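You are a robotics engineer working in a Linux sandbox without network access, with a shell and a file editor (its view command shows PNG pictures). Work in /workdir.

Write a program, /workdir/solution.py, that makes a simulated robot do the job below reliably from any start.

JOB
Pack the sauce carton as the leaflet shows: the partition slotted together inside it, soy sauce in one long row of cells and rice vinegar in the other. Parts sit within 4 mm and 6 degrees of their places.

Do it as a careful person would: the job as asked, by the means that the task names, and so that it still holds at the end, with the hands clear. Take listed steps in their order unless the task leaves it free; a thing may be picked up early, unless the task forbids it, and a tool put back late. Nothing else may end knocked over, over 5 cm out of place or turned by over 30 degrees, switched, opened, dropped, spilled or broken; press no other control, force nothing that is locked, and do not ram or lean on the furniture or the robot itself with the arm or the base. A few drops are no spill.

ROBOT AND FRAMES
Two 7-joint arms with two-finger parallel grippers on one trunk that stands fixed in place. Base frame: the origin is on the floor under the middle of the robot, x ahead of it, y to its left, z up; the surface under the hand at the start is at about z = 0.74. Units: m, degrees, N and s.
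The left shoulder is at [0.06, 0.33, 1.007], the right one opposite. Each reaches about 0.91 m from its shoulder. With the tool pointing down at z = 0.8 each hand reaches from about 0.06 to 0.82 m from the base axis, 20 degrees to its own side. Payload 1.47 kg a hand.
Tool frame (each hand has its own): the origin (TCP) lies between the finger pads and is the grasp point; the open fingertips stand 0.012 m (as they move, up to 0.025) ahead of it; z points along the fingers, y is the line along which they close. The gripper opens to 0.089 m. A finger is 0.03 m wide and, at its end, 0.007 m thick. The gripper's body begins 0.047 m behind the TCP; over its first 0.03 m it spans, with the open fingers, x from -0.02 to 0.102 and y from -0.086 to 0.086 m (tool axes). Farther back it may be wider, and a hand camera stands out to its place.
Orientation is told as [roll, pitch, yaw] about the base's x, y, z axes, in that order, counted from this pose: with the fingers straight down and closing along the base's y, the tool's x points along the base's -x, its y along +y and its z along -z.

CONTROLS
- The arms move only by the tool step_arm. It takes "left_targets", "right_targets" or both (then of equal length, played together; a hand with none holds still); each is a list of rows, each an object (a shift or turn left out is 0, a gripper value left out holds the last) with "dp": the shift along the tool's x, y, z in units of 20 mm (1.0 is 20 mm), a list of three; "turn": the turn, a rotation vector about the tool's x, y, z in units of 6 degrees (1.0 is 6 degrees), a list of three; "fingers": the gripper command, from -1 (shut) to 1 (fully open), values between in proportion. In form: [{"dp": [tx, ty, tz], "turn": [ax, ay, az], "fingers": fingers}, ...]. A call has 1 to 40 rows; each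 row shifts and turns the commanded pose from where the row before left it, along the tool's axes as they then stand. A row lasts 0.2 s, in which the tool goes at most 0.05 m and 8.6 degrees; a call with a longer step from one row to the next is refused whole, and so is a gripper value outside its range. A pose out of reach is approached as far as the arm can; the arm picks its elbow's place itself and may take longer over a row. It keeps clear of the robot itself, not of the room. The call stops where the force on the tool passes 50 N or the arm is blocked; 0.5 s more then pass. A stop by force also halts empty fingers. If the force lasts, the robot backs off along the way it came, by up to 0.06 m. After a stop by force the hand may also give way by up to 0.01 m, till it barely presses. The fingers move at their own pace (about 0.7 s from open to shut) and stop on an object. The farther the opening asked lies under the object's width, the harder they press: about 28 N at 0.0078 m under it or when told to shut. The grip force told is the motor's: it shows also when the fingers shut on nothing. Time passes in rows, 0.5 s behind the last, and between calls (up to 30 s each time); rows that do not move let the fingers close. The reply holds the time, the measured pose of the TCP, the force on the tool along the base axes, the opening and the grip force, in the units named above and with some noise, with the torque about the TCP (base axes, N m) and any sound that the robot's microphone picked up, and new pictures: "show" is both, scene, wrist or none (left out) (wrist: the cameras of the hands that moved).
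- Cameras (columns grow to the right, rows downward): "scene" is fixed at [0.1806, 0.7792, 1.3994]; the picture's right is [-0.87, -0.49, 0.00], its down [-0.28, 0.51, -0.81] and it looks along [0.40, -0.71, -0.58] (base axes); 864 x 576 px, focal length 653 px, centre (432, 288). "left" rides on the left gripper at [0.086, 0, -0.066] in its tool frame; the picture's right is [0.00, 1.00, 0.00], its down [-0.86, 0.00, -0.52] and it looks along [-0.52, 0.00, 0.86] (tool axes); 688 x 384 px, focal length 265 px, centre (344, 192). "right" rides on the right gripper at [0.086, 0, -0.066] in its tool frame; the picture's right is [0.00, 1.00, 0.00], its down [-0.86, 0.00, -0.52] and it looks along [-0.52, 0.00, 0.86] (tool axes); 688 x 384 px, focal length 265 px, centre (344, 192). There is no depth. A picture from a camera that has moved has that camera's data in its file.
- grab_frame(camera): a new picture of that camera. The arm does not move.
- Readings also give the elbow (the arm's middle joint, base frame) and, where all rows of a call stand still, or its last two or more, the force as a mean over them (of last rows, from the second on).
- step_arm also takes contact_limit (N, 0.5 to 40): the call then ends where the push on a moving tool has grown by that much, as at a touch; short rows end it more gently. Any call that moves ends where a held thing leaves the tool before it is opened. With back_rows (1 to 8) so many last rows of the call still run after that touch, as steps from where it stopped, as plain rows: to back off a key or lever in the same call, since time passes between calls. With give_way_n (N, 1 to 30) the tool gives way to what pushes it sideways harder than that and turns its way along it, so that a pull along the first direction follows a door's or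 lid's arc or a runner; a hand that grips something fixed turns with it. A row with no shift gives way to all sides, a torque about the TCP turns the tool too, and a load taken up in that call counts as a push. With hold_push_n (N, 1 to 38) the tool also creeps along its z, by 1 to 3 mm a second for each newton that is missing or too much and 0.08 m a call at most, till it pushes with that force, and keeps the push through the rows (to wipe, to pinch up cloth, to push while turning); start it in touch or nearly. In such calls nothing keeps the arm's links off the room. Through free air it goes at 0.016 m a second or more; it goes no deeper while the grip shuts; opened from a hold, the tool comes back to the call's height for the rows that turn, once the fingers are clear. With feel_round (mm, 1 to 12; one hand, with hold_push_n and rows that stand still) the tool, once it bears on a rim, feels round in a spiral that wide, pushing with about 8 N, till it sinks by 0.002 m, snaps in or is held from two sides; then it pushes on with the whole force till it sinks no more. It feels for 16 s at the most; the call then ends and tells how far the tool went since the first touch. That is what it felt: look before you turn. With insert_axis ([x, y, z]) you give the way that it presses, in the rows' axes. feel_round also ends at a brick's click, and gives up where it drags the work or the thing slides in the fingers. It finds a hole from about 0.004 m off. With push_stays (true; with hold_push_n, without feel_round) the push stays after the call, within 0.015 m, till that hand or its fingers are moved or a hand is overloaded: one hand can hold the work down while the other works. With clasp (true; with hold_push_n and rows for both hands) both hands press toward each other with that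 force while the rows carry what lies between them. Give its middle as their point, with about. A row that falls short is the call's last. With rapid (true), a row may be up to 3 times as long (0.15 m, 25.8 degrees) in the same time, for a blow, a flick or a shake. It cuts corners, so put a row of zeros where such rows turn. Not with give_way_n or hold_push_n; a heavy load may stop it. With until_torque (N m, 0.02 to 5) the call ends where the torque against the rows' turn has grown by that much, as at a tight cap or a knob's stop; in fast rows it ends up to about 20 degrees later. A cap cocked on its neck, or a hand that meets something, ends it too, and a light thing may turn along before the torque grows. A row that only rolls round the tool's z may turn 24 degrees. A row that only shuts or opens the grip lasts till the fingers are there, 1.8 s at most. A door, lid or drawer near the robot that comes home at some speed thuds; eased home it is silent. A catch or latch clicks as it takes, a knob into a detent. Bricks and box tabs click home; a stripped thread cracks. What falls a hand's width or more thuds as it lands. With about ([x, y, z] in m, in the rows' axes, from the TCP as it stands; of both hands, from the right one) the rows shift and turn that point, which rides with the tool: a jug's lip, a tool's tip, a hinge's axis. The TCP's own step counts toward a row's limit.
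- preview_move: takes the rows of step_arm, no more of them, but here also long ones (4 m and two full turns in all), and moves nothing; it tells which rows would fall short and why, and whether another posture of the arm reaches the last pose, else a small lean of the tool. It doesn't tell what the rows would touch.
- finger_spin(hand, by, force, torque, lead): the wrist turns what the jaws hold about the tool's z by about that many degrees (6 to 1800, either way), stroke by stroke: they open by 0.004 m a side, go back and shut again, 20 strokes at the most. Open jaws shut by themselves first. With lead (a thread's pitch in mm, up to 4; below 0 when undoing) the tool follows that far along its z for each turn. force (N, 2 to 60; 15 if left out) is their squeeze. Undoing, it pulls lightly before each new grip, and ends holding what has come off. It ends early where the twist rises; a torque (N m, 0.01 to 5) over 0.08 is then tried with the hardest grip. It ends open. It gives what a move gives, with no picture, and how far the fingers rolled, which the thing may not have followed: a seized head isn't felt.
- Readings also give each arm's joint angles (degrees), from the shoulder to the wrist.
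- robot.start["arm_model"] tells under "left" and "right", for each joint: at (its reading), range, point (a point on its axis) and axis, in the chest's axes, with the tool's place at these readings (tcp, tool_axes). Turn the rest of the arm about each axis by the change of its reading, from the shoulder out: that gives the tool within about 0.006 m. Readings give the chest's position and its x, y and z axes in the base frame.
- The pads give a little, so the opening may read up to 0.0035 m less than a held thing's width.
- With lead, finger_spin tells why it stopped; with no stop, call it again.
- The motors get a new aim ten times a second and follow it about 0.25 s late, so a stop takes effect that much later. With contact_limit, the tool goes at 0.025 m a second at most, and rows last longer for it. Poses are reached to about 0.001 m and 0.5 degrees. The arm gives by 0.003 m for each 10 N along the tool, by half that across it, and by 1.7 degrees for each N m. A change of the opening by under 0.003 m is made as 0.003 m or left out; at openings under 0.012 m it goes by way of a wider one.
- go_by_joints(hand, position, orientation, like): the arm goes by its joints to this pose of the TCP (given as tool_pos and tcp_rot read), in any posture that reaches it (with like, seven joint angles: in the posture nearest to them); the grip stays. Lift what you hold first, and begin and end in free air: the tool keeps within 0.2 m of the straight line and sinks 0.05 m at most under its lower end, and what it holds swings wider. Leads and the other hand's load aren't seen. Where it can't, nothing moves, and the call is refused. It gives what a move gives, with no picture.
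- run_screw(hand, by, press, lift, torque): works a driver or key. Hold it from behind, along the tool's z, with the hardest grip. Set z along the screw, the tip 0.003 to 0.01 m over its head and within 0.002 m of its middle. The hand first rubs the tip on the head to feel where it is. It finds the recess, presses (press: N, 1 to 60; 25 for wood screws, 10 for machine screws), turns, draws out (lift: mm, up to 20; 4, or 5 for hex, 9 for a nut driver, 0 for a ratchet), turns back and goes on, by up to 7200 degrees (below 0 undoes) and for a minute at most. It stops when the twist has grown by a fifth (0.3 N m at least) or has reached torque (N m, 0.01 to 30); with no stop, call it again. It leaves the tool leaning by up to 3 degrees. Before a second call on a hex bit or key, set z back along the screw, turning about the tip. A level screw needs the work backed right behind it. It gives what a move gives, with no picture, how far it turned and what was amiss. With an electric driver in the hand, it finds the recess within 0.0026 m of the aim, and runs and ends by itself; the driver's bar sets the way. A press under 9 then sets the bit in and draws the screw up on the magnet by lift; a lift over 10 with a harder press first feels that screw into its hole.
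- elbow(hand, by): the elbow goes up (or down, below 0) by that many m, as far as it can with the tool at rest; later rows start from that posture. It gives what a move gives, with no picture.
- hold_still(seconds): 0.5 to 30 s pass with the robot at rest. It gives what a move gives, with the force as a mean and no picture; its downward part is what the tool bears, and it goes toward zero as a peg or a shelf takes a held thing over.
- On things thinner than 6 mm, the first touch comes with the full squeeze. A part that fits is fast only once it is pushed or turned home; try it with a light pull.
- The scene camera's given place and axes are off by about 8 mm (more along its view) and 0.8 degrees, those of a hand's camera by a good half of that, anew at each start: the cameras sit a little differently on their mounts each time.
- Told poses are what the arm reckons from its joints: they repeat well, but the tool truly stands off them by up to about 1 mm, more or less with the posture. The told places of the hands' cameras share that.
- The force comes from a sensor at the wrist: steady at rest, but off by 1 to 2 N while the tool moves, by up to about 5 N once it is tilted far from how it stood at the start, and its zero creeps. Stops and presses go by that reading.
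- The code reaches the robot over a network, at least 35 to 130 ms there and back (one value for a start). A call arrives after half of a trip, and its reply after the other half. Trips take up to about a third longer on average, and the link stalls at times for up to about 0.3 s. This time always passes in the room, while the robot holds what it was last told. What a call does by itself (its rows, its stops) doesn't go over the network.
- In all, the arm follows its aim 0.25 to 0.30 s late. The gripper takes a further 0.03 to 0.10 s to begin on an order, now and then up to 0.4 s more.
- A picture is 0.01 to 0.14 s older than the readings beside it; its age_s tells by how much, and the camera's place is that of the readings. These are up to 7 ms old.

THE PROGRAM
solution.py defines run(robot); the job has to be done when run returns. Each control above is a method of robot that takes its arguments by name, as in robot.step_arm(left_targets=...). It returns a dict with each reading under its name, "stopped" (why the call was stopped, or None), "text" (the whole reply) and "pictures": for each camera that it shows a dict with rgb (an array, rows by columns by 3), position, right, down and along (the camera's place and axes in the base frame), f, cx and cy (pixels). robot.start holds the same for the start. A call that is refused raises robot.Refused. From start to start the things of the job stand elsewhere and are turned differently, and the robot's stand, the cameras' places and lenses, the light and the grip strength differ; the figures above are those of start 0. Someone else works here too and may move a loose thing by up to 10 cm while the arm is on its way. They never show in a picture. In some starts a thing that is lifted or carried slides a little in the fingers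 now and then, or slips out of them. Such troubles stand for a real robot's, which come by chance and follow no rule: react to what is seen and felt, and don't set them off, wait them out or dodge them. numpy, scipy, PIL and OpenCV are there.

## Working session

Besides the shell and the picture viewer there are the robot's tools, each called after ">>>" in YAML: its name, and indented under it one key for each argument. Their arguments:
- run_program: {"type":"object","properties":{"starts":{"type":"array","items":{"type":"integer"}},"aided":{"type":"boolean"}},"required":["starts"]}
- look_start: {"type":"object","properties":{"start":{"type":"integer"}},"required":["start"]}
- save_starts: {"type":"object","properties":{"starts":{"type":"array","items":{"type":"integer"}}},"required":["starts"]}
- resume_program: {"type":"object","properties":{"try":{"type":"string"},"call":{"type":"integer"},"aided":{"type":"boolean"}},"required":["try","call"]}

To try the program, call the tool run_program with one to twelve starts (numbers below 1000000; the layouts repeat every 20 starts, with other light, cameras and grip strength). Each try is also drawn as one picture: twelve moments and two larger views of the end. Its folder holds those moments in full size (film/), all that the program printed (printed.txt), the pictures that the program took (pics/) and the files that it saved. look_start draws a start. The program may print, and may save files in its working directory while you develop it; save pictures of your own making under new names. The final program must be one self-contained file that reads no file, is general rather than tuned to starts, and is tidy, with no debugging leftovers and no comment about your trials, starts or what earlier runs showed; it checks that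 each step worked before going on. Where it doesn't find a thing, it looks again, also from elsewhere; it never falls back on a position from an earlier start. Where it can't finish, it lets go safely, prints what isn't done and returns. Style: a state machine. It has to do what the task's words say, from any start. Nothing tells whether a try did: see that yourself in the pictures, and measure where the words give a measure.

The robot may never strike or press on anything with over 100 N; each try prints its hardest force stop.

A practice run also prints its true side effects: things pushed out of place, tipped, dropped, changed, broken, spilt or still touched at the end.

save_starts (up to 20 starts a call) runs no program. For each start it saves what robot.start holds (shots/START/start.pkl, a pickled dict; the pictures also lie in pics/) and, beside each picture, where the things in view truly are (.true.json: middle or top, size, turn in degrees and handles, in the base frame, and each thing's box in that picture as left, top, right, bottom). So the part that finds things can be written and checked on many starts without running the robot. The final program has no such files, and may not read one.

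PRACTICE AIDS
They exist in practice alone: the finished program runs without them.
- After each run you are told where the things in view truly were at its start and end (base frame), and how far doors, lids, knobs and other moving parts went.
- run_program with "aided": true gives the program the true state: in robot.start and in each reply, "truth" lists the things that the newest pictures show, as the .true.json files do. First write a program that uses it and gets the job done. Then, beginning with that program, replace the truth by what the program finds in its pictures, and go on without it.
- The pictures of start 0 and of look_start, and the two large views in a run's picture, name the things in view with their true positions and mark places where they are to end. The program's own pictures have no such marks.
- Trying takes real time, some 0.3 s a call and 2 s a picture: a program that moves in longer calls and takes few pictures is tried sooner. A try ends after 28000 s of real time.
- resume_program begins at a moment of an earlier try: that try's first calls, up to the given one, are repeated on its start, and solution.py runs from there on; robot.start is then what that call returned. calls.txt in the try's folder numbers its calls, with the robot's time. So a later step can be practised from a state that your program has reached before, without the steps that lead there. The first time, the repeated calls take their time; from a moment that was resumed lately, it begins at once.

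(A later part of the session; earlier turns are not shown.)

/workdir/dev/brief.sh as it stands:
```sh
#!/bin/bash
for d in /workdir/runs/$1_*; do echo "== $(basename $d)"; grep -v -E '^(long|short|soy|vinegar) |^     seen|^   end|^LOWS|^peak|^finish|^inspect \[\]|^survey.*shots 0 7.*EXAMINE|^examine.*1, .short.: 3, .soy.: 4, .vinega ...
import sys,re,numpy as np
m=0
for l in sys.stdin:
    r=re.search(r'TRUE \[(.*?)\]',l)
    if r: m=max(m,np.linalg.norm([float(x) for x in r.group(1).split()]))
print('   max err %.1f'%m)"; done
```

>>> run_program:
  starts: [200,201,202,203,204,205,206,207,208,209,210,211]
  aided: true

```text
start 200: the program ran to its end; ended at 534 s after 315 calls; force stops 0; side effects: none; picture: runs/036_start200/film.png
truly, at the start (base frame, m): open sauce carton middle [0.552, 0.093, 0.773], turned -92.0 degrees; long partition strip middle [0.558, 0.372, 0.795], turned -84.0 degrees; short partition strip middle [0.504, 0.309, 0.795], turned -84.0 degrees; short partition strip middle [0.617, 0.437, 0.795], turned -84.0 degrees; short partition strip middle [0.438, 0.418, 0.795], turned -84.0 degrees; soy sauce bottle middle [0.683, 0.085, 0.815], turned 11.0 degrees; soy sauce bottle middle [0.596, -0.27, 0.815], turned 43.0 degrees; soy sauce bottle middle [0.388, -0.1, 0.815], turned -134.0 degrees; soy sauce bottle middle [0.428, 0.098, 0.815], turned -21.0 degrees; rice vinegar bottle middle [0.677, -0.181, 0.815], turned 83.0 degrees; rice vinegar bottle middle [0.51, -0.095, 0.815], turned 28.0 degrees; rice vinegar bottle middle [0.709, -0.289, 0.815], turned -13.0 degrees; rice vinegar bottle middle [0.627, -0.072, 0.815], turned 166.0 degrees; strip holder middle [0.533, 0.37, 0.753], turned -84.0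 degrees
truly, at the end (base frame, m): open sauce carton middle [0.553, 0.095, 0.773], turned -92.0 degrees; long partition strip middle [0.553, 0.094, 0.789], turned 88.0 degrees; short partition strip middle [0.553, 0.095, 0.789], turned 0.0 degrees; short partition strip middle [0.555, 0.15, 0.789], turned 178.0 degrees; short partition strip middle [0.552, 0.039, 0.789], turned 179.0 degrees; soy sauce bottle middle [0.583, 0.122, 0.819], turned 19.0 degrees; soy sauce bottle middle [0.58, 0.008, 0.819], turned 69.0 degrees; soy sauce bottle middle [0.58, 0.065, 0.819], turned -132.0 degrees; soy sauce bottle middle [0.584, 0.179, 0.819], turned -27.0 degrees; rice vinegar bottle middle [0.524, 0.067, 0.819], turned 110.0 degrees; rice vinegar bottle middle [0.526, 0.124, 0.819], turned 45.0 degrees; rice vinegar bottle middle [0.522, 0.011, 0.819], turned 20.0 degrees; rice vinegar bottle middle [0.528, 0.18, 0.819], turned -172.0 degrees; strip holder middle [0.533, 0.37, 0.753], turned -84.0 degrees
The carton is packed.

start 201: the program ran to its end; ended at 608 s after 350 calls; force stops 0; side effects: none; picture: runs/036_start201/film.png
truly, at the start (base frame, m): open sauce carton middle [0.627, 0.09, 0.773], turned 77.0 degrees; long partition strip middle [0.562, 0.368, 0.795], turned -92.0 degrees; short partition strip middle [0.5, 0.311, 0.795], turned -92.0 degrees; short partition strip middle [0.629, 0.424, 0.795], turned -92.0 degrees; short partition strip middle [0.449, 0.429, 0.795], turned -92.0 degrees; soy sauce bottle middle [0.482, -0.005, 0.815], turned 28.0 degrees; soy sauce bottle middle [0.472, -0.266, 0.815], turned -9.0 degrees; soy sauce bottle middle [0.593, -0.191, 0.815], turned 25.0 degrees; soy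 sauce bottle middle [0.415, -0.407, 0.815], turned 141.0 degrees; rice vinegar bottle middle [0.563, -0.108, 0.815], turned 3.0 degrees; rice vinegar bottle middle [0.818, -0.315, 0.815], turned 178.0 degrees; rice vinegar bottle middle [0.661, -0.271, 0.815], turned 98.0 degrees; rice vinegar bottle middle [0.71, -0.144, 0.815], turned 57.0 degrees; strip holder middle [0.537, 0.368, 0.753], turned -92.0 degrees
truly, at the end (base frame, m): open sauce carton middle [0.628, 0.091, 0.773], turned 78.0 degrees; long partition strip middle [0.629, 0.092, 0.789], turned 77.0 degrees; short partition strip middle [0.628, 0.091, 0.789], turned 168.0 degrees; short partition strip middle [0.617, 0.038, 0.789], turned 168.0 degrees; short partition strip middle [0.641, 0.146, 0.789], turned 168.0 degrees; soy sauce bottle middle [0.674, 0.169, 0.819], turned 29.0 degrees; soy sauce bottle middle [0.649, 0.059, 0.819], turned 20.0 degrees; soy sauce bottle middle [0.662, 0.114, 0.819], turned 46.0 degrees; soy sauce bottle middle [0.638, 0.003, 0.819], turned -177.0 degrees; rice vinegar bottle middle [0.618, 0.179, 0.819], turned 19.0 degrees; rice vinegar bottle middle [0.583, 0.015, 0.819], turned -150.0 degrees; rice vinegar bottle middle [0.594, 0.07, 0.819], turned 130.0 degrees; rice vinegar bottle middle [0.606, 0.125, 0.819], turned 82.0 degrees; strip holder middle [0.537, 0.368, 0.753], turned -92.0 degrees
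PICK: the right arm did not get to its pose: stopped in row 6 (right hand): the held thing left the tool; the commanded pose is now the measured one
The carton is packed.

start 202: the program ran to its end; ended at 681 s after 390 calls; force stops 0; side effects: none; picture: runs/036_start202/film.png
truly, at the start (base frame, m): open sauce carton middle [0.39, -0.095, 0.773], turned -143.0 degrees; long partition strip middle [0.522, 0.23, 0.795], turned -75.0 degrees; short partition strip middle [0.478, 0.158, 0.795], turned -75.0 degrees; short partition strip middle [0.569, 0.302, 0.795], turned -75.0 degrees; short partition strip middle [0.395, 0.256, 0.795], turned -75.0 degrees; soy sauce bottle middle [0.565, -0.191, 0.815], turned 21.0 degrees; soy sauce bottle middle [0.518, -0.344, 0.815], turned -7.0 degrees; soy sauce bottle middle [0.353, -0.499, 0.815], turned -174.0 degrees; soy sauce bottle middle [0.41, -0.327, 0.815], turned -170.0 degrees; rice vinegar bottle middle [0.651, -0.332, 0.815], turned -94.0 degrees; rice vinegar bottle middle [0.427, -0.526, 0.815], turned -91.0 degrees; rice vinegar bottle middle [0.571, -0.49, 0.815], turned 61.0 degrees; rice vinegar bottle middle [0.296, -0.343, 0.815], turned 146.0 degrees; strip holder middle [0.497, 0.223, 0.753], turned -75.0 degrees; leaflet middle [0.795, -0.084, 0.873], turned -92.0 degrees
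truly, at the end (base frame, m): open sauce carton middle [0.386, -0.098, 0.773], turned -143.0 degrees; long partition strip middle [0.387, -0.098, 0.789], turned -143.0 degrees; short partition strip middle [0.387, -0.098, 0.789], turned -53.0 degrees; short partition strip middle [0.432, -0.064, 0.789], turned -51.0 degrees; short partition strip middle [0.342, -0.131, 0.789], turned -53.0 degrees; soy sauce bottle middle [0.471, -0.071, 0.819], turned 38.0 degrees; soy sauce bottle middle [0.38, -0.138, 0.819], turned 25.0 degrees; soy sauce bottle middle [0.336, -0.171, 0.819], turned -117.0 degrees; soy sauce bottle middle [0.426, -0.104, 0.819], turned -139.0 degrees; rice vinegar bottle middle [0.392, -0.059, 0.819], turned -55.0 degrees; rice vinegar bottle middle [0.347, -0.092, 0.819], turned -23.0 degrees; rice vinegar bottle middle [0.302, -0.126, 0.819], turned 120.0 degrees; rice vinegar bottle middle [0.438, -0.025, 0.819], turned -170.0 degrees
CARRY: the left arm did not get to its pose: stopped in row 18 (left hand): the held thing left the tool; the commanded pose is now the measured one
The carton is packed.

start 203: the program ran to its end; ended at 508 s after 307 calls; force stops 0; side effects: none; picture: runs/036_start203/film.png
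truly, at the start (base frame, m): open sauce carton middle [0.593, 0.008, 0.773], turned -100.0 degrees; long partition strip middle [0.56, 0.354, 0.795], turned -67.0 degrees; short partition strip middle [0.527, 0.277, 0.795], turned -67.0 degrees; short partition strip middle [0.597, 0.432, 0.795], turned -67.0 degrees; short partition strip middle [0.431, 0.363, 0.795], turned -67.0 degrees; soy sauce bottle middle [0.396, -0.247, 0.815], turned 0.0 degrees; soy sauce bottle middle [0.764, -0.321, 0.815], turned 154.0 degrees; soy sauce bottle middle [0.465, -0.124, 0.815], turned 106.0 degrees; soy sauce bottle middle [0.446, -0.33, 0.815], turned -109.0 degrees; rice vinegar bottle middle [0.71, -0.464, 0.815], turned -9.0 degrees; rice vinegar bottle middle [0.402, 0.004, 0.815], turned -128.0 degrees; rice vinegar bottle middle [0.6, -0.214, 0.815], turned -173.0 degrees; rice vinegar bottle middle [0.451, -0.489, 0.815], turned -136.0 degrees
truly, at the end (base frame, m): open sauce carton middle [0.594, 0.011, 0.773], turned -100.0 degrees; long partition strip middle [0.594, 0.01, 0.789], turned -100.0 degrees; short partition strip middle [0.594, 0.011, 0.789], turned -9.0 degrees; short partition strip middle [0.604, 0.066, 0.789], turned -10.0 degrees; short partition strip middle [0.585, -0.044, 0.789], turned -10.0 degrees; soy sauce bottle middle [0.626, 0.035, 0.819], turned 19.0 degrees; soy sauce bottle middle [0.636, 0.09, 0.819], turned 115.0 degrees; soy sauce bottle middle [0.607, -0.076, 0.819], turned -84.0 degrees; rice vinegar bottle middle [0.58, 0.099, 0.819], turned -133.0 degrees; rice vinegar bottle middle [0.571, 0.044, 0.819], turned -149.0 degrees; rice vinegar bottle middle [0.552, -0.068, 0.819], turned -86.0 degrees; strip holder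 middle [0.537, 0.344, 0.753], turned -67.0 degrees
The carton is packed.

start 204: the program ran to its end; ended at 516 s after 298 calls; force stops 0; side effects: none; picture: runs/036_start204/film.png
truly, at the start (base frame, m): open sauce carton middle [0.578, 0.069, 0.773], turned -90.0 degrees; long partition strip middle [0.576, 0.372, 0.795], turned -82.0 degrees; short partition strip middle [0.525, 0.307, 0.795], turned -82.0 degrees; short partition strip middle [0.633, 0.438, 0.795], turned -82.0 degrees; short partition strip middle [0.454, 0.414, 0.795], turned -82.0 degrees; soy sauce bottle middle [0.444, 0.006, 0.815], turned 115.0 degrees; soy sauce bottle middle [0.702, -0.224, 0.815], turned -2.0 degrees; soy sauce bottle middle [0.516, -0.166, 0.815], turned 119.0 degrees; soy sauce bottle middle [0.61, -0.134, 0.815], turned 41.0 degrees; rice vinegar bottle middle [0.869, -0.349, 0.815], turned -131.0 degrees; rice vinegar bottle middle [0.702, 0.023, 0.815], turned 142.0 degrees; rice vinegar bottle middle [0.432, -0.085, 0.815], turned 142.0 degrees; rice vinegar bottle middle [0.716, -0.076, 0.815], turned 145.0 degrees; strip holder middle [0.552, 0.369, 0.753], turned -82.0 degrees
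truly, at the end (base frame, m): open sauce carton middle [0.579, 0.07, 0.773], turned -90.0 degrees; long partition strip middle [0.579, 0.071, 0.789], turned 90.0 degrees; short partition strip middle [0.579, 0.071, 0.789], turned 1.0 degrees; short partition strip middle [0.579, 0.127, 0.789], turned 180.0 degrees; short partition strip middle [0.579, 0.015, 0.789], turned -179.0 degrees; soy sauce bottle middle [0.608, 0.155, 0.819], turned 115.0 degrees; soy sauce bottle middle [0.606, -0.014, 0.819], turned 19.0 degrees; soy sauce bottle middle [0.608, 0.042, 0.819], turned 133.0 degrees; soy sauce bottle middle [0.607, 0.098, 0.819], turned 59.0 degrees; rice vinegar bottle middle [0.55, -0.014, 0.819], turned -96.0 degrees; rice vinegar bottle middle [0.551, 0.156, 0.819], turned 158.0 degrees; rice vinegar bottle middle [0.551, 0.041, 0.819], turned 145.0 degrees; rice vinegar bottle middle [0.551, 0.098, 0.819], turned 165.0 degrees; strip holder middle [0.552, 0.369, 0.753], turned -82.0 degrees
The carton is packed.

start 205: the program ran to its end; ended at 3283 s after 1656 calls; force stops 0; side effects: none; picture: runs/036_start205/film.png
truly, at the start (base frame, m): open sauce carton middle [0.656, 0.025, 0.773], turned -11.0 degrees; long partition strip middle [0.645, 0.253, 0.795], turned -87.0 degrees; short partition strip middle [0.588, 0.192, 0.795], turned -87.0 degrees; short partition strip middle [0.707, 0.315, 0.795], turned -87.0 degrees; short partition strip middle [0.527, 0.305, 0.795], turned -87.0 degrees; soy sauce bottle middle [0.674, -0.557, 0.815], turned 150.0 degrees; soy sauce bottle middle [0.491, -0.511, 0.815], turned 140.0 degrees; soy sauce bottle middle [0.89, -0.286, 0.815], turned 138.0 degrees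; soy sauce bottle middle [0.471, 0.013, 0.815], turned 143.0 degrees; rice vinegar bottle middle [0.729, -0.323, 0.815], turned 137.0 degrees; rice vinegar bottle middle [0.538, -0.333, 0.815], turned -112.0 degrees; rice vinegar bottle middle [0.654, -0.13, 0.815], turned 27.0 degrees; rice vinegar bottle middle [0.637, -0.307, 0.815], turned -48.0 degrees; strip holder middle [0.62, 0.252, 0.753], turned -87.0 degrees
truly, at the end (base frame, m): open sauce carton middle [0.632, 0.029, 0.773], turned -11.0 degrees; long partition strip middle [0.631, 0.03, 0.789], turned -11.0 degrees; short partition strip middle [0.631, 0.029, 0.789], turned -99.0 degrees; short partition strip middle [0.686, 0.019, 0.789], turned 79.0 degrees; short partition strip middle [0.575, 0.041, 0.789], turned -101.0 degrees; soy sauce bottle middle [0.674, -0.557, 0.815], turned 150.0 degrees; soy sauce bottle middle [0.491, -0.511, 0.815], turned 140.0 degrees; soy sauce bottle middle [0.897, -0.284, 0.815], turned 137.0 degrees; soy sauce bottle middle [0.721, 0.042, 0.819], turned 132.0 degrees; rice vinegar bottle middle [0.729, -0.323, 0.815], turned 137.0 degrees; rice vinegar bottle middle [0.538, -0.333, 0.815], turned -112.0 degrees; rice vinegar bottle middle [0.654, -0.13, 0.815], turned 27.0 degrees; rice vinegar bottle middle [0.637, -0.307, 0.815], turned -48.0 degrees
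Not done: 3 x soy sauce bottle not packed; 4 x rice vinegar bottle not packed

start 206: the program ran to its end; ended at 792 s after 437 calls; force stops 0; side effects: none; picture: runs/036_start206/film.png
truly, at the start (base frame, m): open sauce carton middle [0.473, -0.037, 0.773], turned -1.0 degrees; long partition strip middle [0.54, 0.362, 0.795], turned -88.0 degrees; short partition strip middle [0.482, 0.302, 0.795], turned -88.0 degrees; short partition strip middle [0.603, 0.422, 0.795], turned -88.0 degrees; short partition strip middle [0.423, 0.416, 0.795], turned -88.0 degrees; soy sauce bottle middle [0.378, 0.163, 0.815], turned -126.0 degrees; soy sauce bottle middle [0.589, -0.318, 0.815], turned -21.0 degrees; soy sauce bottle middle [0.423, -0.45, 0.815], turned 169.0 degrees; soy sauce bottle middle [0.547, -0.181, 0.815], turned -70.0 degrees; rice vinegar bottle middle [0.387, -0.16, 0.815], turned -109.0 degrees; rice vinegar bottle middle [0.643, 0.073, 0.815], turned 175.0 degrees; rice vinegar bottle middle [0.647, -0.178, 0.815], turned -86.0 degrees; rice vinegar bottle middle [0.521, -0.429, 0.815], turned -89.0 degrees; strip holder middle [0.515, 0.361, 0.753], turned -88.0 degrees; leaflet middle [0.832, 0.01, 0.873], turned -86.0 degrees
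truly, at the end (base frame, m): open sauce carton middle [0.472, -0.035, 0.773], turned -1.0 degrees; long partition strip middle [0.473, -0.035, 0.789], turned 179.0 degrees; short partition strip middle [0.472, -0.035, 0.789], turned -91.0 degrees; short partition strip middle [0.417, -0.034, 0.789], turned 89.0 degrees; short partition strip middle [0.528, -0.035, 0.789], turned 89.0 degrees; soy sauce bottle middle [0.502, -0.007, 0.819], turned -146.0 degrees; soy sauce bottle middle [0.444, -0.007, 0.819], turned 17.0 degrees; soy sauce bottle middle [0.388, -0.004, 0.819], turned -128.0 degrees; soy sauce bottle middle [0.557, -0.007, 0.819], turned -54.0 degrees; rice vinegar bottle middle [0.556, -0.062, 0.819], turned -108.0 degrees; rice vinegar bottle middle [0.501, -0.063, 0.819], turned 172.0 degrees; rice vinegar bottle middle [0.445, -0.062, 0.819], turned -65.0 degrees; rice vinegar bottle middle [0.387, -0.062, 0.819], turned -38.0 degrees; strip holder middle [0.515, 0.361, 0.753], turned -88.0 degrees
CARRY: the right arm did not get to its pose: stopped in row 5 (right hand): the held thing left the tool; the commanded pose is now the measured one
CARRY: the rice vinegar bottle has slipped out
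The carton is packed.

start 207: the program ran to its end; ended at 501 s after 305 calls; force stops 0; side effects: none; picture: runs/036_start207/film.png
truly, at the start (base frame, m): open sauce carton middle [0.536, 0.033, 0.773], turned -65.0 degrees; long partition strip middle [0.445, 0.366, 0.795], turned -98.0 degrees; short partition strip middle [0.378, 0.317, 0.795], turned -98.0 degrees; short partition strip middle [0.517, 0.415, 0.795], turned -98.0 degrees; short partition strip middle [0.339, 0.439, 0.795], turned -98.0 degrees; soy sauce bottle middle [0.625, -0.192, 0.815], turned 80.0 degrees; soy sauce bottle middle [0.324, -0.255, 0.815], turned -1.0 degrees; soy sauce bottle middle [0.356, -0.402, 0.815], turned -53.0 degrees; soy sauce bottle middle [0.387, 0.085, 0.815], turned 161.0 degrees; rice vinegar bottle middle [0.532, -0.205, 0.815], turned -24.0 degrees; rice vinegar bottle middle [0.36, 0.003, 0.815], turned 139.0 degrees; rice vinegar bottle middle [0.597, -0.295, 0.815], turned -36.0 degrees; rice vinegar bottle middle [0.386, -0.137, 0.815], turned -35.0 degrees; strip holder middle [0.42, 0.369, 0.753], turned -98.0 degrees; leaflet middle [0.772, -0.042, 0.873], turned -90.0 degrees
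truly, at the end (base frame, m): open sauce carton middle [0.535, 0.036, 0.773], turned -65.0 degrees; long partition strip middle [0.536, 0.036, 0.789], turned 115.0 degrees; short partition strip middle [0.536, 0.035, 0.789], turned -155.0 degrees; short partition strip middle [0.559, -0.016, 0.789], turned -156.0 degrees; short partition strip middle [0.512, 0.087, 0.789], turned -155.0 degrees; soy sauce bottle middle [0.549, 0.073, 0.819], turned 106.0 degrees; soy sauce bottle middle [0.573, 0.023, 0.819], turned 19.0 degrees; soy sauce bottle middle [0.594, -0.03, 0.819], turned -10.0 degrees; soy sauce bottle middle [0.527, 0.124, 0.819], turned 154.0 degrees; rice vinegar bottle middle [0.521, -0.002, 0.819], turned -3.0 degrees; rice vinegar bottle middle [0.474, 0.101, 0.819], turned 137.0 degrees; rice vinegar bottle middle [0.545, -0.052, 0.819], turned -10.0 degrees; rice vinegar bottle middle [0.498, 0.049, 0.819], turned -25.0 degrees; strip holder middle [0.42, 0.369, 0.753], turned -98.0 degrees
The carton is packed.

start 208: the program ran to its end; ended at 513 s after 301 calls; force stops 0; side effects: none; picture: runs/036_start208/film.png
truly, at the start (base frame, m): open sauce carton middle [0.542, -0.072, 0.773], turned -77.0 degrees; long partition strip middle [0.591, 0.228, 0.795], turned -100.0 degrees; short partition strip middle [0.522, 0.182, 0.795], turned -100.0 degrees; short partition strip middle [0.665, 0.274, 0.795], turned -100.0 degrees; short partition strip middle [0.488, 0.305, 0.795], turned -100.0 degrees; soy sauce bottle middle [0.723, -0.102, 0.815], turned -109.0 degrees; soy sauce bottle middle [0.466, -0.517, 0.815], turned 161.0 degrees; soy sauce bottle middle [0.554, -0.478, 0.815], turned 138.0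 degrees; soy sauce bottle middle [0.768, -0.187, 0.815], turned -7.0 degrees; rice vinegar bottle middle [0.655, -0.241, 0.815], turned -175.0 degrees; rice vinegar bottle middle [0.545, -0.316, 0.815], turned -59.0 degrees; rice vinegar bottle middle [0.646, -0.495, 0.815], turned 158.0 degrees; rice vinegar bottle middle [0.717, -0.362, 0.815], turned 17.0 degrees; strip holder middle [0.567, 0.233, 0.753], turned -100.0 degrees
truly, at the end (base frame, m): open sauce carton middle [0.542, -0.07, 0.773], turned -77.0 degrees; long partition strip middle [0.543, -0.071, 0.789], turned 103.0 degrees; short partition strip middle [0.543, -0.071, 0.789], turned 14.0 degrees; short partition strip middle [0.556, -0.125, 0.789], turned -166.0 degrees; short partition strip middle [0.53, -0.016, 0.789], turned -166.0 degrees; rice vinegar bottle middle [0.495, 0.006, 0.819], turned -146.0 degrees; rice vinegar bottle middle [0.508, -0.05, 0.819], turned -28.0 degrees; rice vinegar bottle middle [0.533, -0.159, 0.819], turned -167.0 degrees; rice vinegar bottle middle [0.521, -0.104, 0.819], turned 46.0 degrees
The carton is packed.

start 209: the program ran to its end; ended at 615 s after 345 calls; force stops 0; side effects: none; picture: runs/036_start209/film.png
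truly, at the start (base frame, m): open sauce carton middle [0.399, 0.05, 0.773], turned -155.0 degrees; long partition strip middle [0.39, 0.315, 0.795], turned -79.0 degrees; short partition strip middle [0.342, 0.246, 0.795], turned -79.0 degrees; short partition strip middle [0.442, 0.384, 0.795], turned -79.0 degrees; short partition strip middle [0.266, 0.35, 0.795], turned -79.0 degrees; soy sauce bottle middle [0.522, -0.292, 0.815], turned -47.0 degrees; soy sauce bottle middle [0.245, -0.412, 0.815], turned 154.0 degrees; soy sauce bottle middle [0.276, -0.097, 0.815], turned -2.0 degrees; soy sauce bottle middle [0.439, -0.213, 0.815], turned 64.0 degrees; rice vinegar bottle middle [0.432, -0.295, 0.815], turned 32.0 degrees; rice vinegar bottle middle [0.299, -0.226, 0.815], turned 1.0 degrees; rice vinegar bottle middle [0.39, -0.464, 0.815], turned -112.0 degrees; rice vinegar bottle middle [0.628, -0.257, 0.815], turned -170.0 degrees; strip holder middle [0.365, 0.31, 0.753], turned -79.0 degrees; leaflet middle [0.681, 0.088, 0.873], turned -82.0 degrees
truly, at the end (base frame, m): open sauce carton middle [0.398, 0.05, 0.773], turned -155.0 degrees; long partition strip middle [0.397, 0.05, 0.789], turned 25.0 degrees; short partition strip middle [0.397, 0.05, 0.789], turned -64.0 degrees; short partition strip middle [0.448, 0.073, 0.789], turned 115.0 degrees; short partition strip middle [0.347, 0.026, 0.789], turned 115.0 degrees; soy sauce bottle middle [0.384, 0.013, 0.819], turned -5.0 degrees; soy sauce bottle middle [0.331, -0.011, 0.819], turned -133.0 degrees; soy sauce bottle middle [0.486, 0.059, 0.819], turned -6.0 degrees; soy sauce bottle middle [0.435, 0.037, 0.819], turned 88.0 degrees; rice vinegar bottle middle [0.41, 0.086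, 0.819], turned 76.0 degrees; rice vinegar bottle middle [0.461, 0.111, 0.819], turned 25.0 degrees; rice vinegar bottle middle [0.31, 0.041, 0.819], turned -34.0 degrees; rice vinegar bottle middle [0.36, 0.064, 0.819], turned -121.0 degrees; strip holder middle [0.365, 0.31, 0.753], turned -79.0 degrees
CARRY: the right arm did not get to its pose: stopped in row 7 (right hand): the held thing left the tool; the commanded pose is now the measured one
The carton is packed.

start 210: the program ran to its end; ended at 679 s after 411 calls; force stops 0; side effects: none; picture: runs/036_start210/film.png
truly, at the start (base frame, m): open sauce carton middle [0.405, 0.112, 0.773], turned 175.0 degrees; long partition strip middle [0.424, 0.389, 0.795], turned -80.0 degrees; short partition strip middle [0.375, 0.322, 0.795], turned -80.0 degrees; short partition strip middle [0.478, 0.458, 0.795], turned -80.0 degrees; short partition strip middle [0.301, 0.427, 0.795], turned -80.0 degrees; soy sauce bottle middle [0.536, -0.031, 0.815], turned -8.0 degrees; soy sauce bottle middle [0.736, -0.14, 0.815], turned -139.0 degrees; soy sauce bottle middle [0.399, -0.252, 0.815], turned -151.0 degrees; soy sauce bottle middle [0.53, -0.146, 0.815], turned -106.0 degrees; rice vinegar bottle middle [0.418, -0.378, 0.815], turned 113.0 degrees; rice vinegar bottle middle [0.305, -0.104, 0.815], turned -45.0 degrees; rice vinegar bottle middle [0.511, -0.281, 0.815], turned 144.0 degrees; rice vinegar bottle middle [0.627, -0.277, 0.815], turned -175.0 degrees; strip holder middle [0.399, 0.385, 0.753], turned -80.0 degrees; leaflet middle [0.717, 0.13, 0.873], turned -96.0 degrees
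truly, at the end (base frame, m): open sauce carton middle [0.401, 0.112, 0.773], turned 175.0 degrees; long partition strip middle [0.401, 0.111, 0.789], turned 176.0 degrees; short partition strip middle [0.4, 0.111, 0.789], turned -94.0 degrees; short partition strip middle [0.344, 0.116, 0.789], turned 85.0 degrees; short partition strip middle [0.457, 0.107, 0.789], turned 85.0 degrees; soy sauce bottle middle [0.488, 0.134, 0.819], turned 7.0 degrees; soy sauce bottle middle [0.32, 0.148, 0.819], turned -124.0 degrees; soy sauce bottle middle [0.374, 0.142, 0.819], turned -108.0 degrees; soy sauce bottle middle [0.432, 0.139, 0.819], turned -76.0 degrees; rice vinegar bottle middle [0.314, 0.091, 0.819], turned 180.0 degrees; rice vinegar bottle middle [0.483, 0.078, 0.819], turned -43.0 degrees; rice vinegar bottle middle [0.427, 0.082, 0.819], turned -174.0 degrees; rice vinegar bottle middle [0.37, 0.087, 0.819], turned -127.0 degrees; strip holder middle [0.399, 0.385, 0.753], turned -80.0 degrees
RELEASE: the long strip does not stand by itself
The carton is packed.

start 211: the program ran to its end; ended at 506 s after 300 calls; force stops 0; side effects: none; picture: runs/036_start211/film.png
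truly, at the start (base frame, m): open sauce carton middle [0.476, -0.026, 0.773], turned 177.0 degrees; long partition strip middle [0.58, 0.234, 0.795], turned -63.0 degrees; short partition strip middle [0.552, 0.155, 0.795], turned -63.0 degrees; short partition strip middle [0.612, 0.315, 0.795], turned -63.0 degrees; short partition strip middle [0.451, 0.234, 0.795], turned -63.0 degrees; soy sauce bottle middle [0.406, -0.332, 0.815], turned -99.0 degrees; soy sauce bottle middle [0.515, -0.405, 0.815], turned -14.0 degrees; soy sauce bottle middle [0.61, -0.336, 0.815], turned 114.0 degrees; soy sauce bottle middle [0.64, -0.106, 0.815], turned 178.0 degrees; rice vinegar bottle middle [0.445, -0.525, 0.815], turned -21.0 degrees; rice vinegar bottle middle [0.816, -0.41, 0.815], turned -143.0 degrees; rice vinegar bottle middle [0.536, -0.177, 0.815], turned -46.0 degrees; rice vinegar bottle middle [0.603, -0.458, 0.815], turned 84.0 degrees; strip holder middle [0.558, 0.223, 0.753], turned -63.0 degrees
truly, at the end (base frame, m): open sauce carton middle [0.475, -0.026, 0.773], turned 177.0 degrees; long partition strip middle [0.475, -0.026, 0.789], turned -3.0 degrees; short partition strip middle [0.475, -0.026, 0.789], turned -93.0 degrees; short partition strip middle [0.419, -0.024, 0.789], turned -93.0 degrees; short partition strip middle [0.531, -0.029, 0.789], turned -93.0 degrees; soy sauce bottle middle [0.503, 0.001, 0.819], turned -62.0 degrees; soy sauce bottle middle [0.39, 0.006, 0.819], turned 40.0 degrees; soy sauce bottle middle [0.447, 0.003, 0.819], turned 155.0 degrees; soy sauce bottle middle [0.56, -0.002, 0.819], turned -170.0 degrees; rice vinegar bottle middle [0.444, -0.054, 0.819], turned 41.0 degrees; rice vinegar bottle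 middle [0.39, -0.051, 0.819], turned -96.0 degrees; rice vinegar bottle middle [0.559, -0.058, 0.819], turned -35.0 degrees; rice vinegar bottle middle [0.502, -0.056, 0.819], turned 129.0 degrees
The carton is packed.
```

```bash
cd /workdir; cat > dev/lows.py <<'EOF'
import sys,glob,json,collections
L=collections.defaultdict(list)
for n in sys.argv[1:]:
  for f in sorted(glob.glob(f'/workdir/runs/{n}_*/log.txt')):
    for l in open(f):
        if l.startswith('LOWS'):
            for k,v in json.loads(l[5:]).items(): L[k].append((v[0],f.split('start')[1].split('/')[0],v[1]))
for k in sorted(L): print('%-13s'%k,' '.join('%.2f(%s:%d)'%x for x in sorted(L[k])[:4]),' median %.2f'%sorted(L[k])[len(L[k])//2][0])
EOF
python3 dev/lows.py 036; sed -n 14,24p runs/036_start205/log.txt | cut -c1-200 | sed -e 's/cpu.*twist/twist/'; echo; sed -n 3,12p runs/036_start210/log.txt | cut -c1-170| sed -e 's/cpu.*twist/twist/'; dev/brief.sh 036 | grep -E "max err|stand looks|blocked|==" | tr '\n' ' '
```

```text
carr.rim      0.86(202:79) 0.86(211:19) 0.91(210:49) 0.92(200:59)  median 0.97
chec.cap      0.62(211:58) 0.67(202:85) 0.75(206:76) 0.83(200:50)  median 0.88
chec.rim      0.74(202:100) 0.80(211:73) 0.88(200:35) 0.88(210:75)  median 0.90
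chec.strip    0.80(205:52) 0.84(206:24) 0.84(211:23) 0.89(202:50)  median 0.94
grip.soy      0.20(205:504) 0.53(203:47) 0.65(211:57) 0.66(200:44)  median 0.75
grip.strip    0.77(206:38) 0.89(210:54) 0.90(203:32) 0.92(204:27)  median 0.95
grip.vinegar  0.61(206:113) 0.68(200:68) 0.70(202:99) 0.70(203:61)  median 0.70
insp.cap      0.88(201:96) 0.88(210:98) 0.90(202:108) 0.92(203:81)  median 0.93
insp.rim      0.94(210:98) 0.98(209:95) 1.00(200:83) 1.00(201:96)  median 1.00
n.cap         0.24(200:41) 0.24(201:41) 0.24(202:66) 0.24(203:39)  median 0.24
n.strip       0.04(203:20) 0.04(206:20) 0.05(205:34) 0.06(200:20)  median 0.06
pick.cap      0.54(203:44) 0.58(200:51) 0.62(211:44) 0.71(207:70)  median 0.79
pick.holder   0.74(206:25) 0.94(200:26) 0.96(201:36) 0.99(210:51)  median 1.00
pick.strip    0.83(203:16) 0.85(210:16) 0.89(201:16) 0.89(206:16)  median 0.94
pull.rim      0.88(205:16)  median 0.88
rele.strip    0.14(210:20) 0.57(201:22) 0.67(206:21) 0.69(211:22)  median 0.83
     seen [-0.   0.8] -0.1 TRUE [0.9 2.  0. ] tilt 0 yaw 0 proud -0.8[44.3 32.2] 
soy [0.471 0.013] (1.5,) right pitch 25 wind 180 t 330.8 call 179 shot 53
     seen [0.3 0.4] TRUE [0.5 1.5 0. ] tilt 0  
soy [ 0.891 -0.287] (0.5,) right pitch 40 wind 180 t 366.3 call 198 shot 58
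    carry slide 0.2 tilt 0.0 score 0.31 CARRY shot 61
survey t 437.3 twist [1, 0, 0]  -> EXAMINE
examine t 456.6 twist [2, 0, 0]  -> CHOOSE
soy [ 0.891 -0.287] (0.5,) right pitch 40 wind 180 t 456.6 call 249 shot 75
    carry slide 0.0 tilt 0.0 score 0.27 CARRY shot 78
survey t 542.5 twist [2, 0, 0]  -> EXAMINE
examine t 559.5 twist [2, 0, 0]  -> CHOOSE

long [0.424 0.389] (0.0,) left pitch 0 wind 270 t 90.5 call 43 shot 16
  !! release t=265.8 call 161 shot 34: Setback('the long strip does not stand by itself') [0.403 0.112 0.826]
recover -> CARRY t 270.7 []
     seen [-0.   0.4] -0.0 TRUE [0. 0. 0.] tilt 0 yaw 0  
short [0.375 0.322] (0,) left pitch 0 wind 101 t 298.0 call 182 shot 41
     seen [-0.   0.3] 0.5 TRUE [-1.1  0.9  0. ] tilt 1 yaw 1 proud -0.9[44.2 32.5] 
short [0.3   0.426] (1,) left pitch 0 wind 258 t 332.2 call 206 shot 46
     seen [-0.   0.5] 0.0 TRUE [-0.1  0.   0. ] tilt 0 yaw 0 proud -1.0[44.3 32.8] 
short [0.478 0.457] (-1,) left pitch 0 wind 262 t 373.5 call 230 shot 51
     seen [ 0.  -0.1] 0.2 TRUE [-1.9 -0.2  0. ] tilt 0 yaw 1 proud -0.9[44.4 32.8] 
== 036_start200     stand looks 5    max err 2.4 == 036_start201     stand looks 5    max err 2.4 == 036_start202    max err 1.6 == 036_start203    max err 1.4 == 036_start204    max err 2.0 == 036_start205    max err 2.2 == 036_start206     stand looks 4    max err 2.7 == 036_start207     stand looks 4    max err 2.7 == 036_start208    max err 1.8 == 036_start209    max err 2.1 == 036_start210    max err 1.9 == 036_start211    max err 2.3 
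```

```bash
cd /workdir; ls; ls dev dev/src; wc -l dev/src/*; cat dev/build.sh; cat dev/src/a_head.py
```

```text
dev
pics
runs
shots
solution.py
start0
dev:
aided1.py
aided2.py
brief.sh
build.sh
cond.py
env.py
exp.sh
exp_head.py
exp_posture.py
exp_release.py
layouts.py
lib0.py
lib1.py
lows.py
m0.jpg
m12.jpg
m16.jpg
m4.jpg
m8.jpg
mont.py
shots.py
src
src_old
sub.py
v.jpg
v125.jpg
v131.jpg
view.py
wrap.py

dev/src:
a_head.py
b_arm.py
c_world.py
d_view.py
d_vsearch.py
d_wfallen.py
e_grip.py
e_plan.py
e_rescue.py
f_packer.py
   164 dev/src/a_head.py
   169 dev/src/b_arm.py
   173 dev/src/c_world.py
   270 dev/src/d_view.py
   141 dev/src/d_vsearch.py
   229 dev/src/d_wfallen.py
    73 dev/src/e_grip.py
   252 dev/src/e_plan.py
   155 dev/src/e_rescue.py
   690 dev/src/f_packer.py
  2316 total
#!/bin/bash
cd /workdir; cat dev/src/*.py > /tmp/final.py
if [ "$1" == final ]; then cp /tmp/final.py solution.py; else cat /tmp/final.py dev/wrap.py $2 > solution.py; fi
python3 -m pyflakes /tmp/final.py 2>/dev/null; python3 -c "import ast;ast.parse(open('solution.py').read())"; wc -l solution.py
"""Pack the sauce carton: slot the partition together inside it, then fill one long
row of cells with soy sauce and the other with rice vinegar.

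Lengths are in metres and angles in degrees, in the robot's base frame unless a name
says otherwise.
"""
import itertools
from contextlib import suppress
from dataclasses import dataclass, field, replace
from enum import Enum, auto
from functools import cached_property

import cv2
import numpy as np
from scipy import ndimage
from scipy.optimize import least_squares
from scipy.spatial.transform import Rotation

# ----------------------------------------------------------------------------------
# The things and the gripper
# ----------------------------------------------------------------------------------
TABLE = 0.74                       # height of the table top
CARD = 0.004                       # thickness of the carton's and the strips' card
CARTON = np.array([0.229, 0.117, 0.066])
STRIP_LENGTH = {"long": 0.219, "short": 0.107}
STRIP_HEIGHT = 0.090
SLOTS = {"long": (-0.05625, 0.0, 0.05625), "short": (0.0,)}     # they open upward in the long strip, downward in a short one
CELL = np.array([0.05625, 0.0565])  # distance between cells, along and across the carton
HOLDER = np.array([0.250, 0.215, 0.026])
HOLDER_SLOTS = [("long", [0.0, 0.025, 0.010]), ("short", [0.058, -0.035, 0.010]),
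                ("short", [-0.058, -0.090, 0.010]), ("short", [-0.058, 0.090, 0.010])]
BOTTLE_HEIGHT = 0.150
BOTTLE_RADIUS = 0.024
CAP_RADIUS = 0.0133
BOTTLE_PROFILE = np.array([[0.000, BOTTLE_RADIUS], [0.072, BOTTLE_RADIUS], [0.090, 0.0210], [0.108, 0.0150],
                           [0.120, 0.0115], [0.128, CAP_RADIUS], [BOTTLE_HEIGHT, CAP_RADIUS]])
LEAFLET = np.array([0.420, 0.152, 0.265])   # width, and the depth and height of its slope
LEAFLET_BASE = np.array([0.420, 0.193, 0.004])
FULL_OPENING = 0.0888
FINGER_WIDTH = 0.030

SAUCES = ("soy", "vinegar")
NAMES = {"long": "long strip", "short": "short strip", "soy": "soy sauce bottle", "vinegar": "rice vinegar bottle"}

ORIGIN = np.zeros(3)
UP = np.array([0.0, 0.0, 1.0])
POINTING_DOWN = np.diag([-1.0, 1.0, -1.0])


class Setback(Exception):
    """A step did not work; the state machine looks again and retries."""


# ----------------------------------------------------------------------------------
# Geometry
# ----------------------------------------------------------------------------------
def heading(angle):
    """The level unit vector at this angle from the x axis."""
    return np.array([np.cos(np.radians(angle)), np.sin(np.radians(angle)), 0.0])


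def bearing(vector):
    return float(np.degrees(np.arctan2(vector[1], vector[0])))


def wrap(angle, period=360.0):
    return (angle + period / 2) % period - period / 2


def unit(vectors):
    return vectors / np.maximum(np.linalg.norm(vectors, axis=-1, keepdims=True), 1e-12)


def at_height(point, z):
    return np.array([point[0], point[1], z])


def gap(a, b):
    """The level distance between two points."""
    return float(np.hypot(a[0] - b[0], a[1] - b[1]))


def turned(yaw=0.0, pitch=0.0, roll=0.0):
    cy, cp, cr = np.cos(np.radians([yaw, pitch, roll]))
    sy, sp, sr = np.sin(np.radians([yaw, pitch, roll]))
    return np.array([[cy * cp, cy * sp * sr - sy * cr, cy * sp * cr + sy * sr],
                     [sy * cp, sy * sp * sr + cy * cr, sy * sp * cr - cy * sr],
                     [-sp, cp * sr, cp * cr]])


@dataclass(frozen=True, eq=False)
class Frame:
    """A rigid placement: origin p, and axes in the columns of R."""
    p: np.ndarray
    R: np.ndarray

    def __matmul__(self, other):
        return Frame(self.p + self.R @ other.p, self.R @ other.R)

    def inverse(self):
        return Frame(-self.R.T @ self.p, self.R.T)

    def to_world(self, points):
        return np.asarray(points) @ self.R.T + self.p

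    def to_local(self, points):
        return (np.asarray(points) - self.p) @ self.R

    @property
    def yaw(self):
        return bearing(self.R[:, 0])

    @property
    def lean(self):
        return float(np.degrees(np.arccos(np.clip(self.R[2, 2], -1, 1))))


def upright(point, yaw=0.0):
    return Frame(np.asarray(point, float), turned(yaw))


EITHER_WAY = (upright(ORIGIN), upright(ORIGIN, 180))


@dataclass(frozen=True, eq=False)
class Pose:
    """A pose of a hand. The yaw is not wrapped, so it also tells how the wrist is
    wound; the pitch tips the fingers toward the side that the camera is on."""
    p: np.ndarray
    yaw: float
    pitch: float = 0.0
    roll: float = 0.0

    @property
    def frame(self):
        return Frame(self.p, turned(self.yaw, self.pitch, self.roll) @ POINTING_DOWN)

    def shifted(self, shift):
        return replace(self, p=self.p + shift)

    def at_height(self, z):
        return replace(self, p=at_height(self.p, z))

    def turn_to(self, other):
        return float(np.linalg.norm([other.yaw - self.yaw, other.pitch - self.pitch, other.roll - self.roll]))

    def toward(self, other, share):
        return Pose(*(a + share * (b - a) for a, b in zip(vars(self).values(), vars(other).values())))


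def pose_of(frame, near_yaw):
    roll, pitch, yaw = Rotation.from_matrix(frame.R @ POINTING_DOWN).as_euler("xyz", degrees=True)
    return Pose(frame.p, near_yaw + wrap(yaw - near_yaw), pitch, roll)


def waypoints(poses, step, turn):
    """The poses along a path, at most `step` and `turn` apart, without the first."""
    out = []
    for a, b in zip(poses, poses[1:]):
        count = max(1, int(np.ceil(max(np.linalg.norm(b.p - a.p) / step, a.turn_to(b) / turn))))
        out += [a.toward(b, (k + 1) / count) for k in range(count)]
    return out
```

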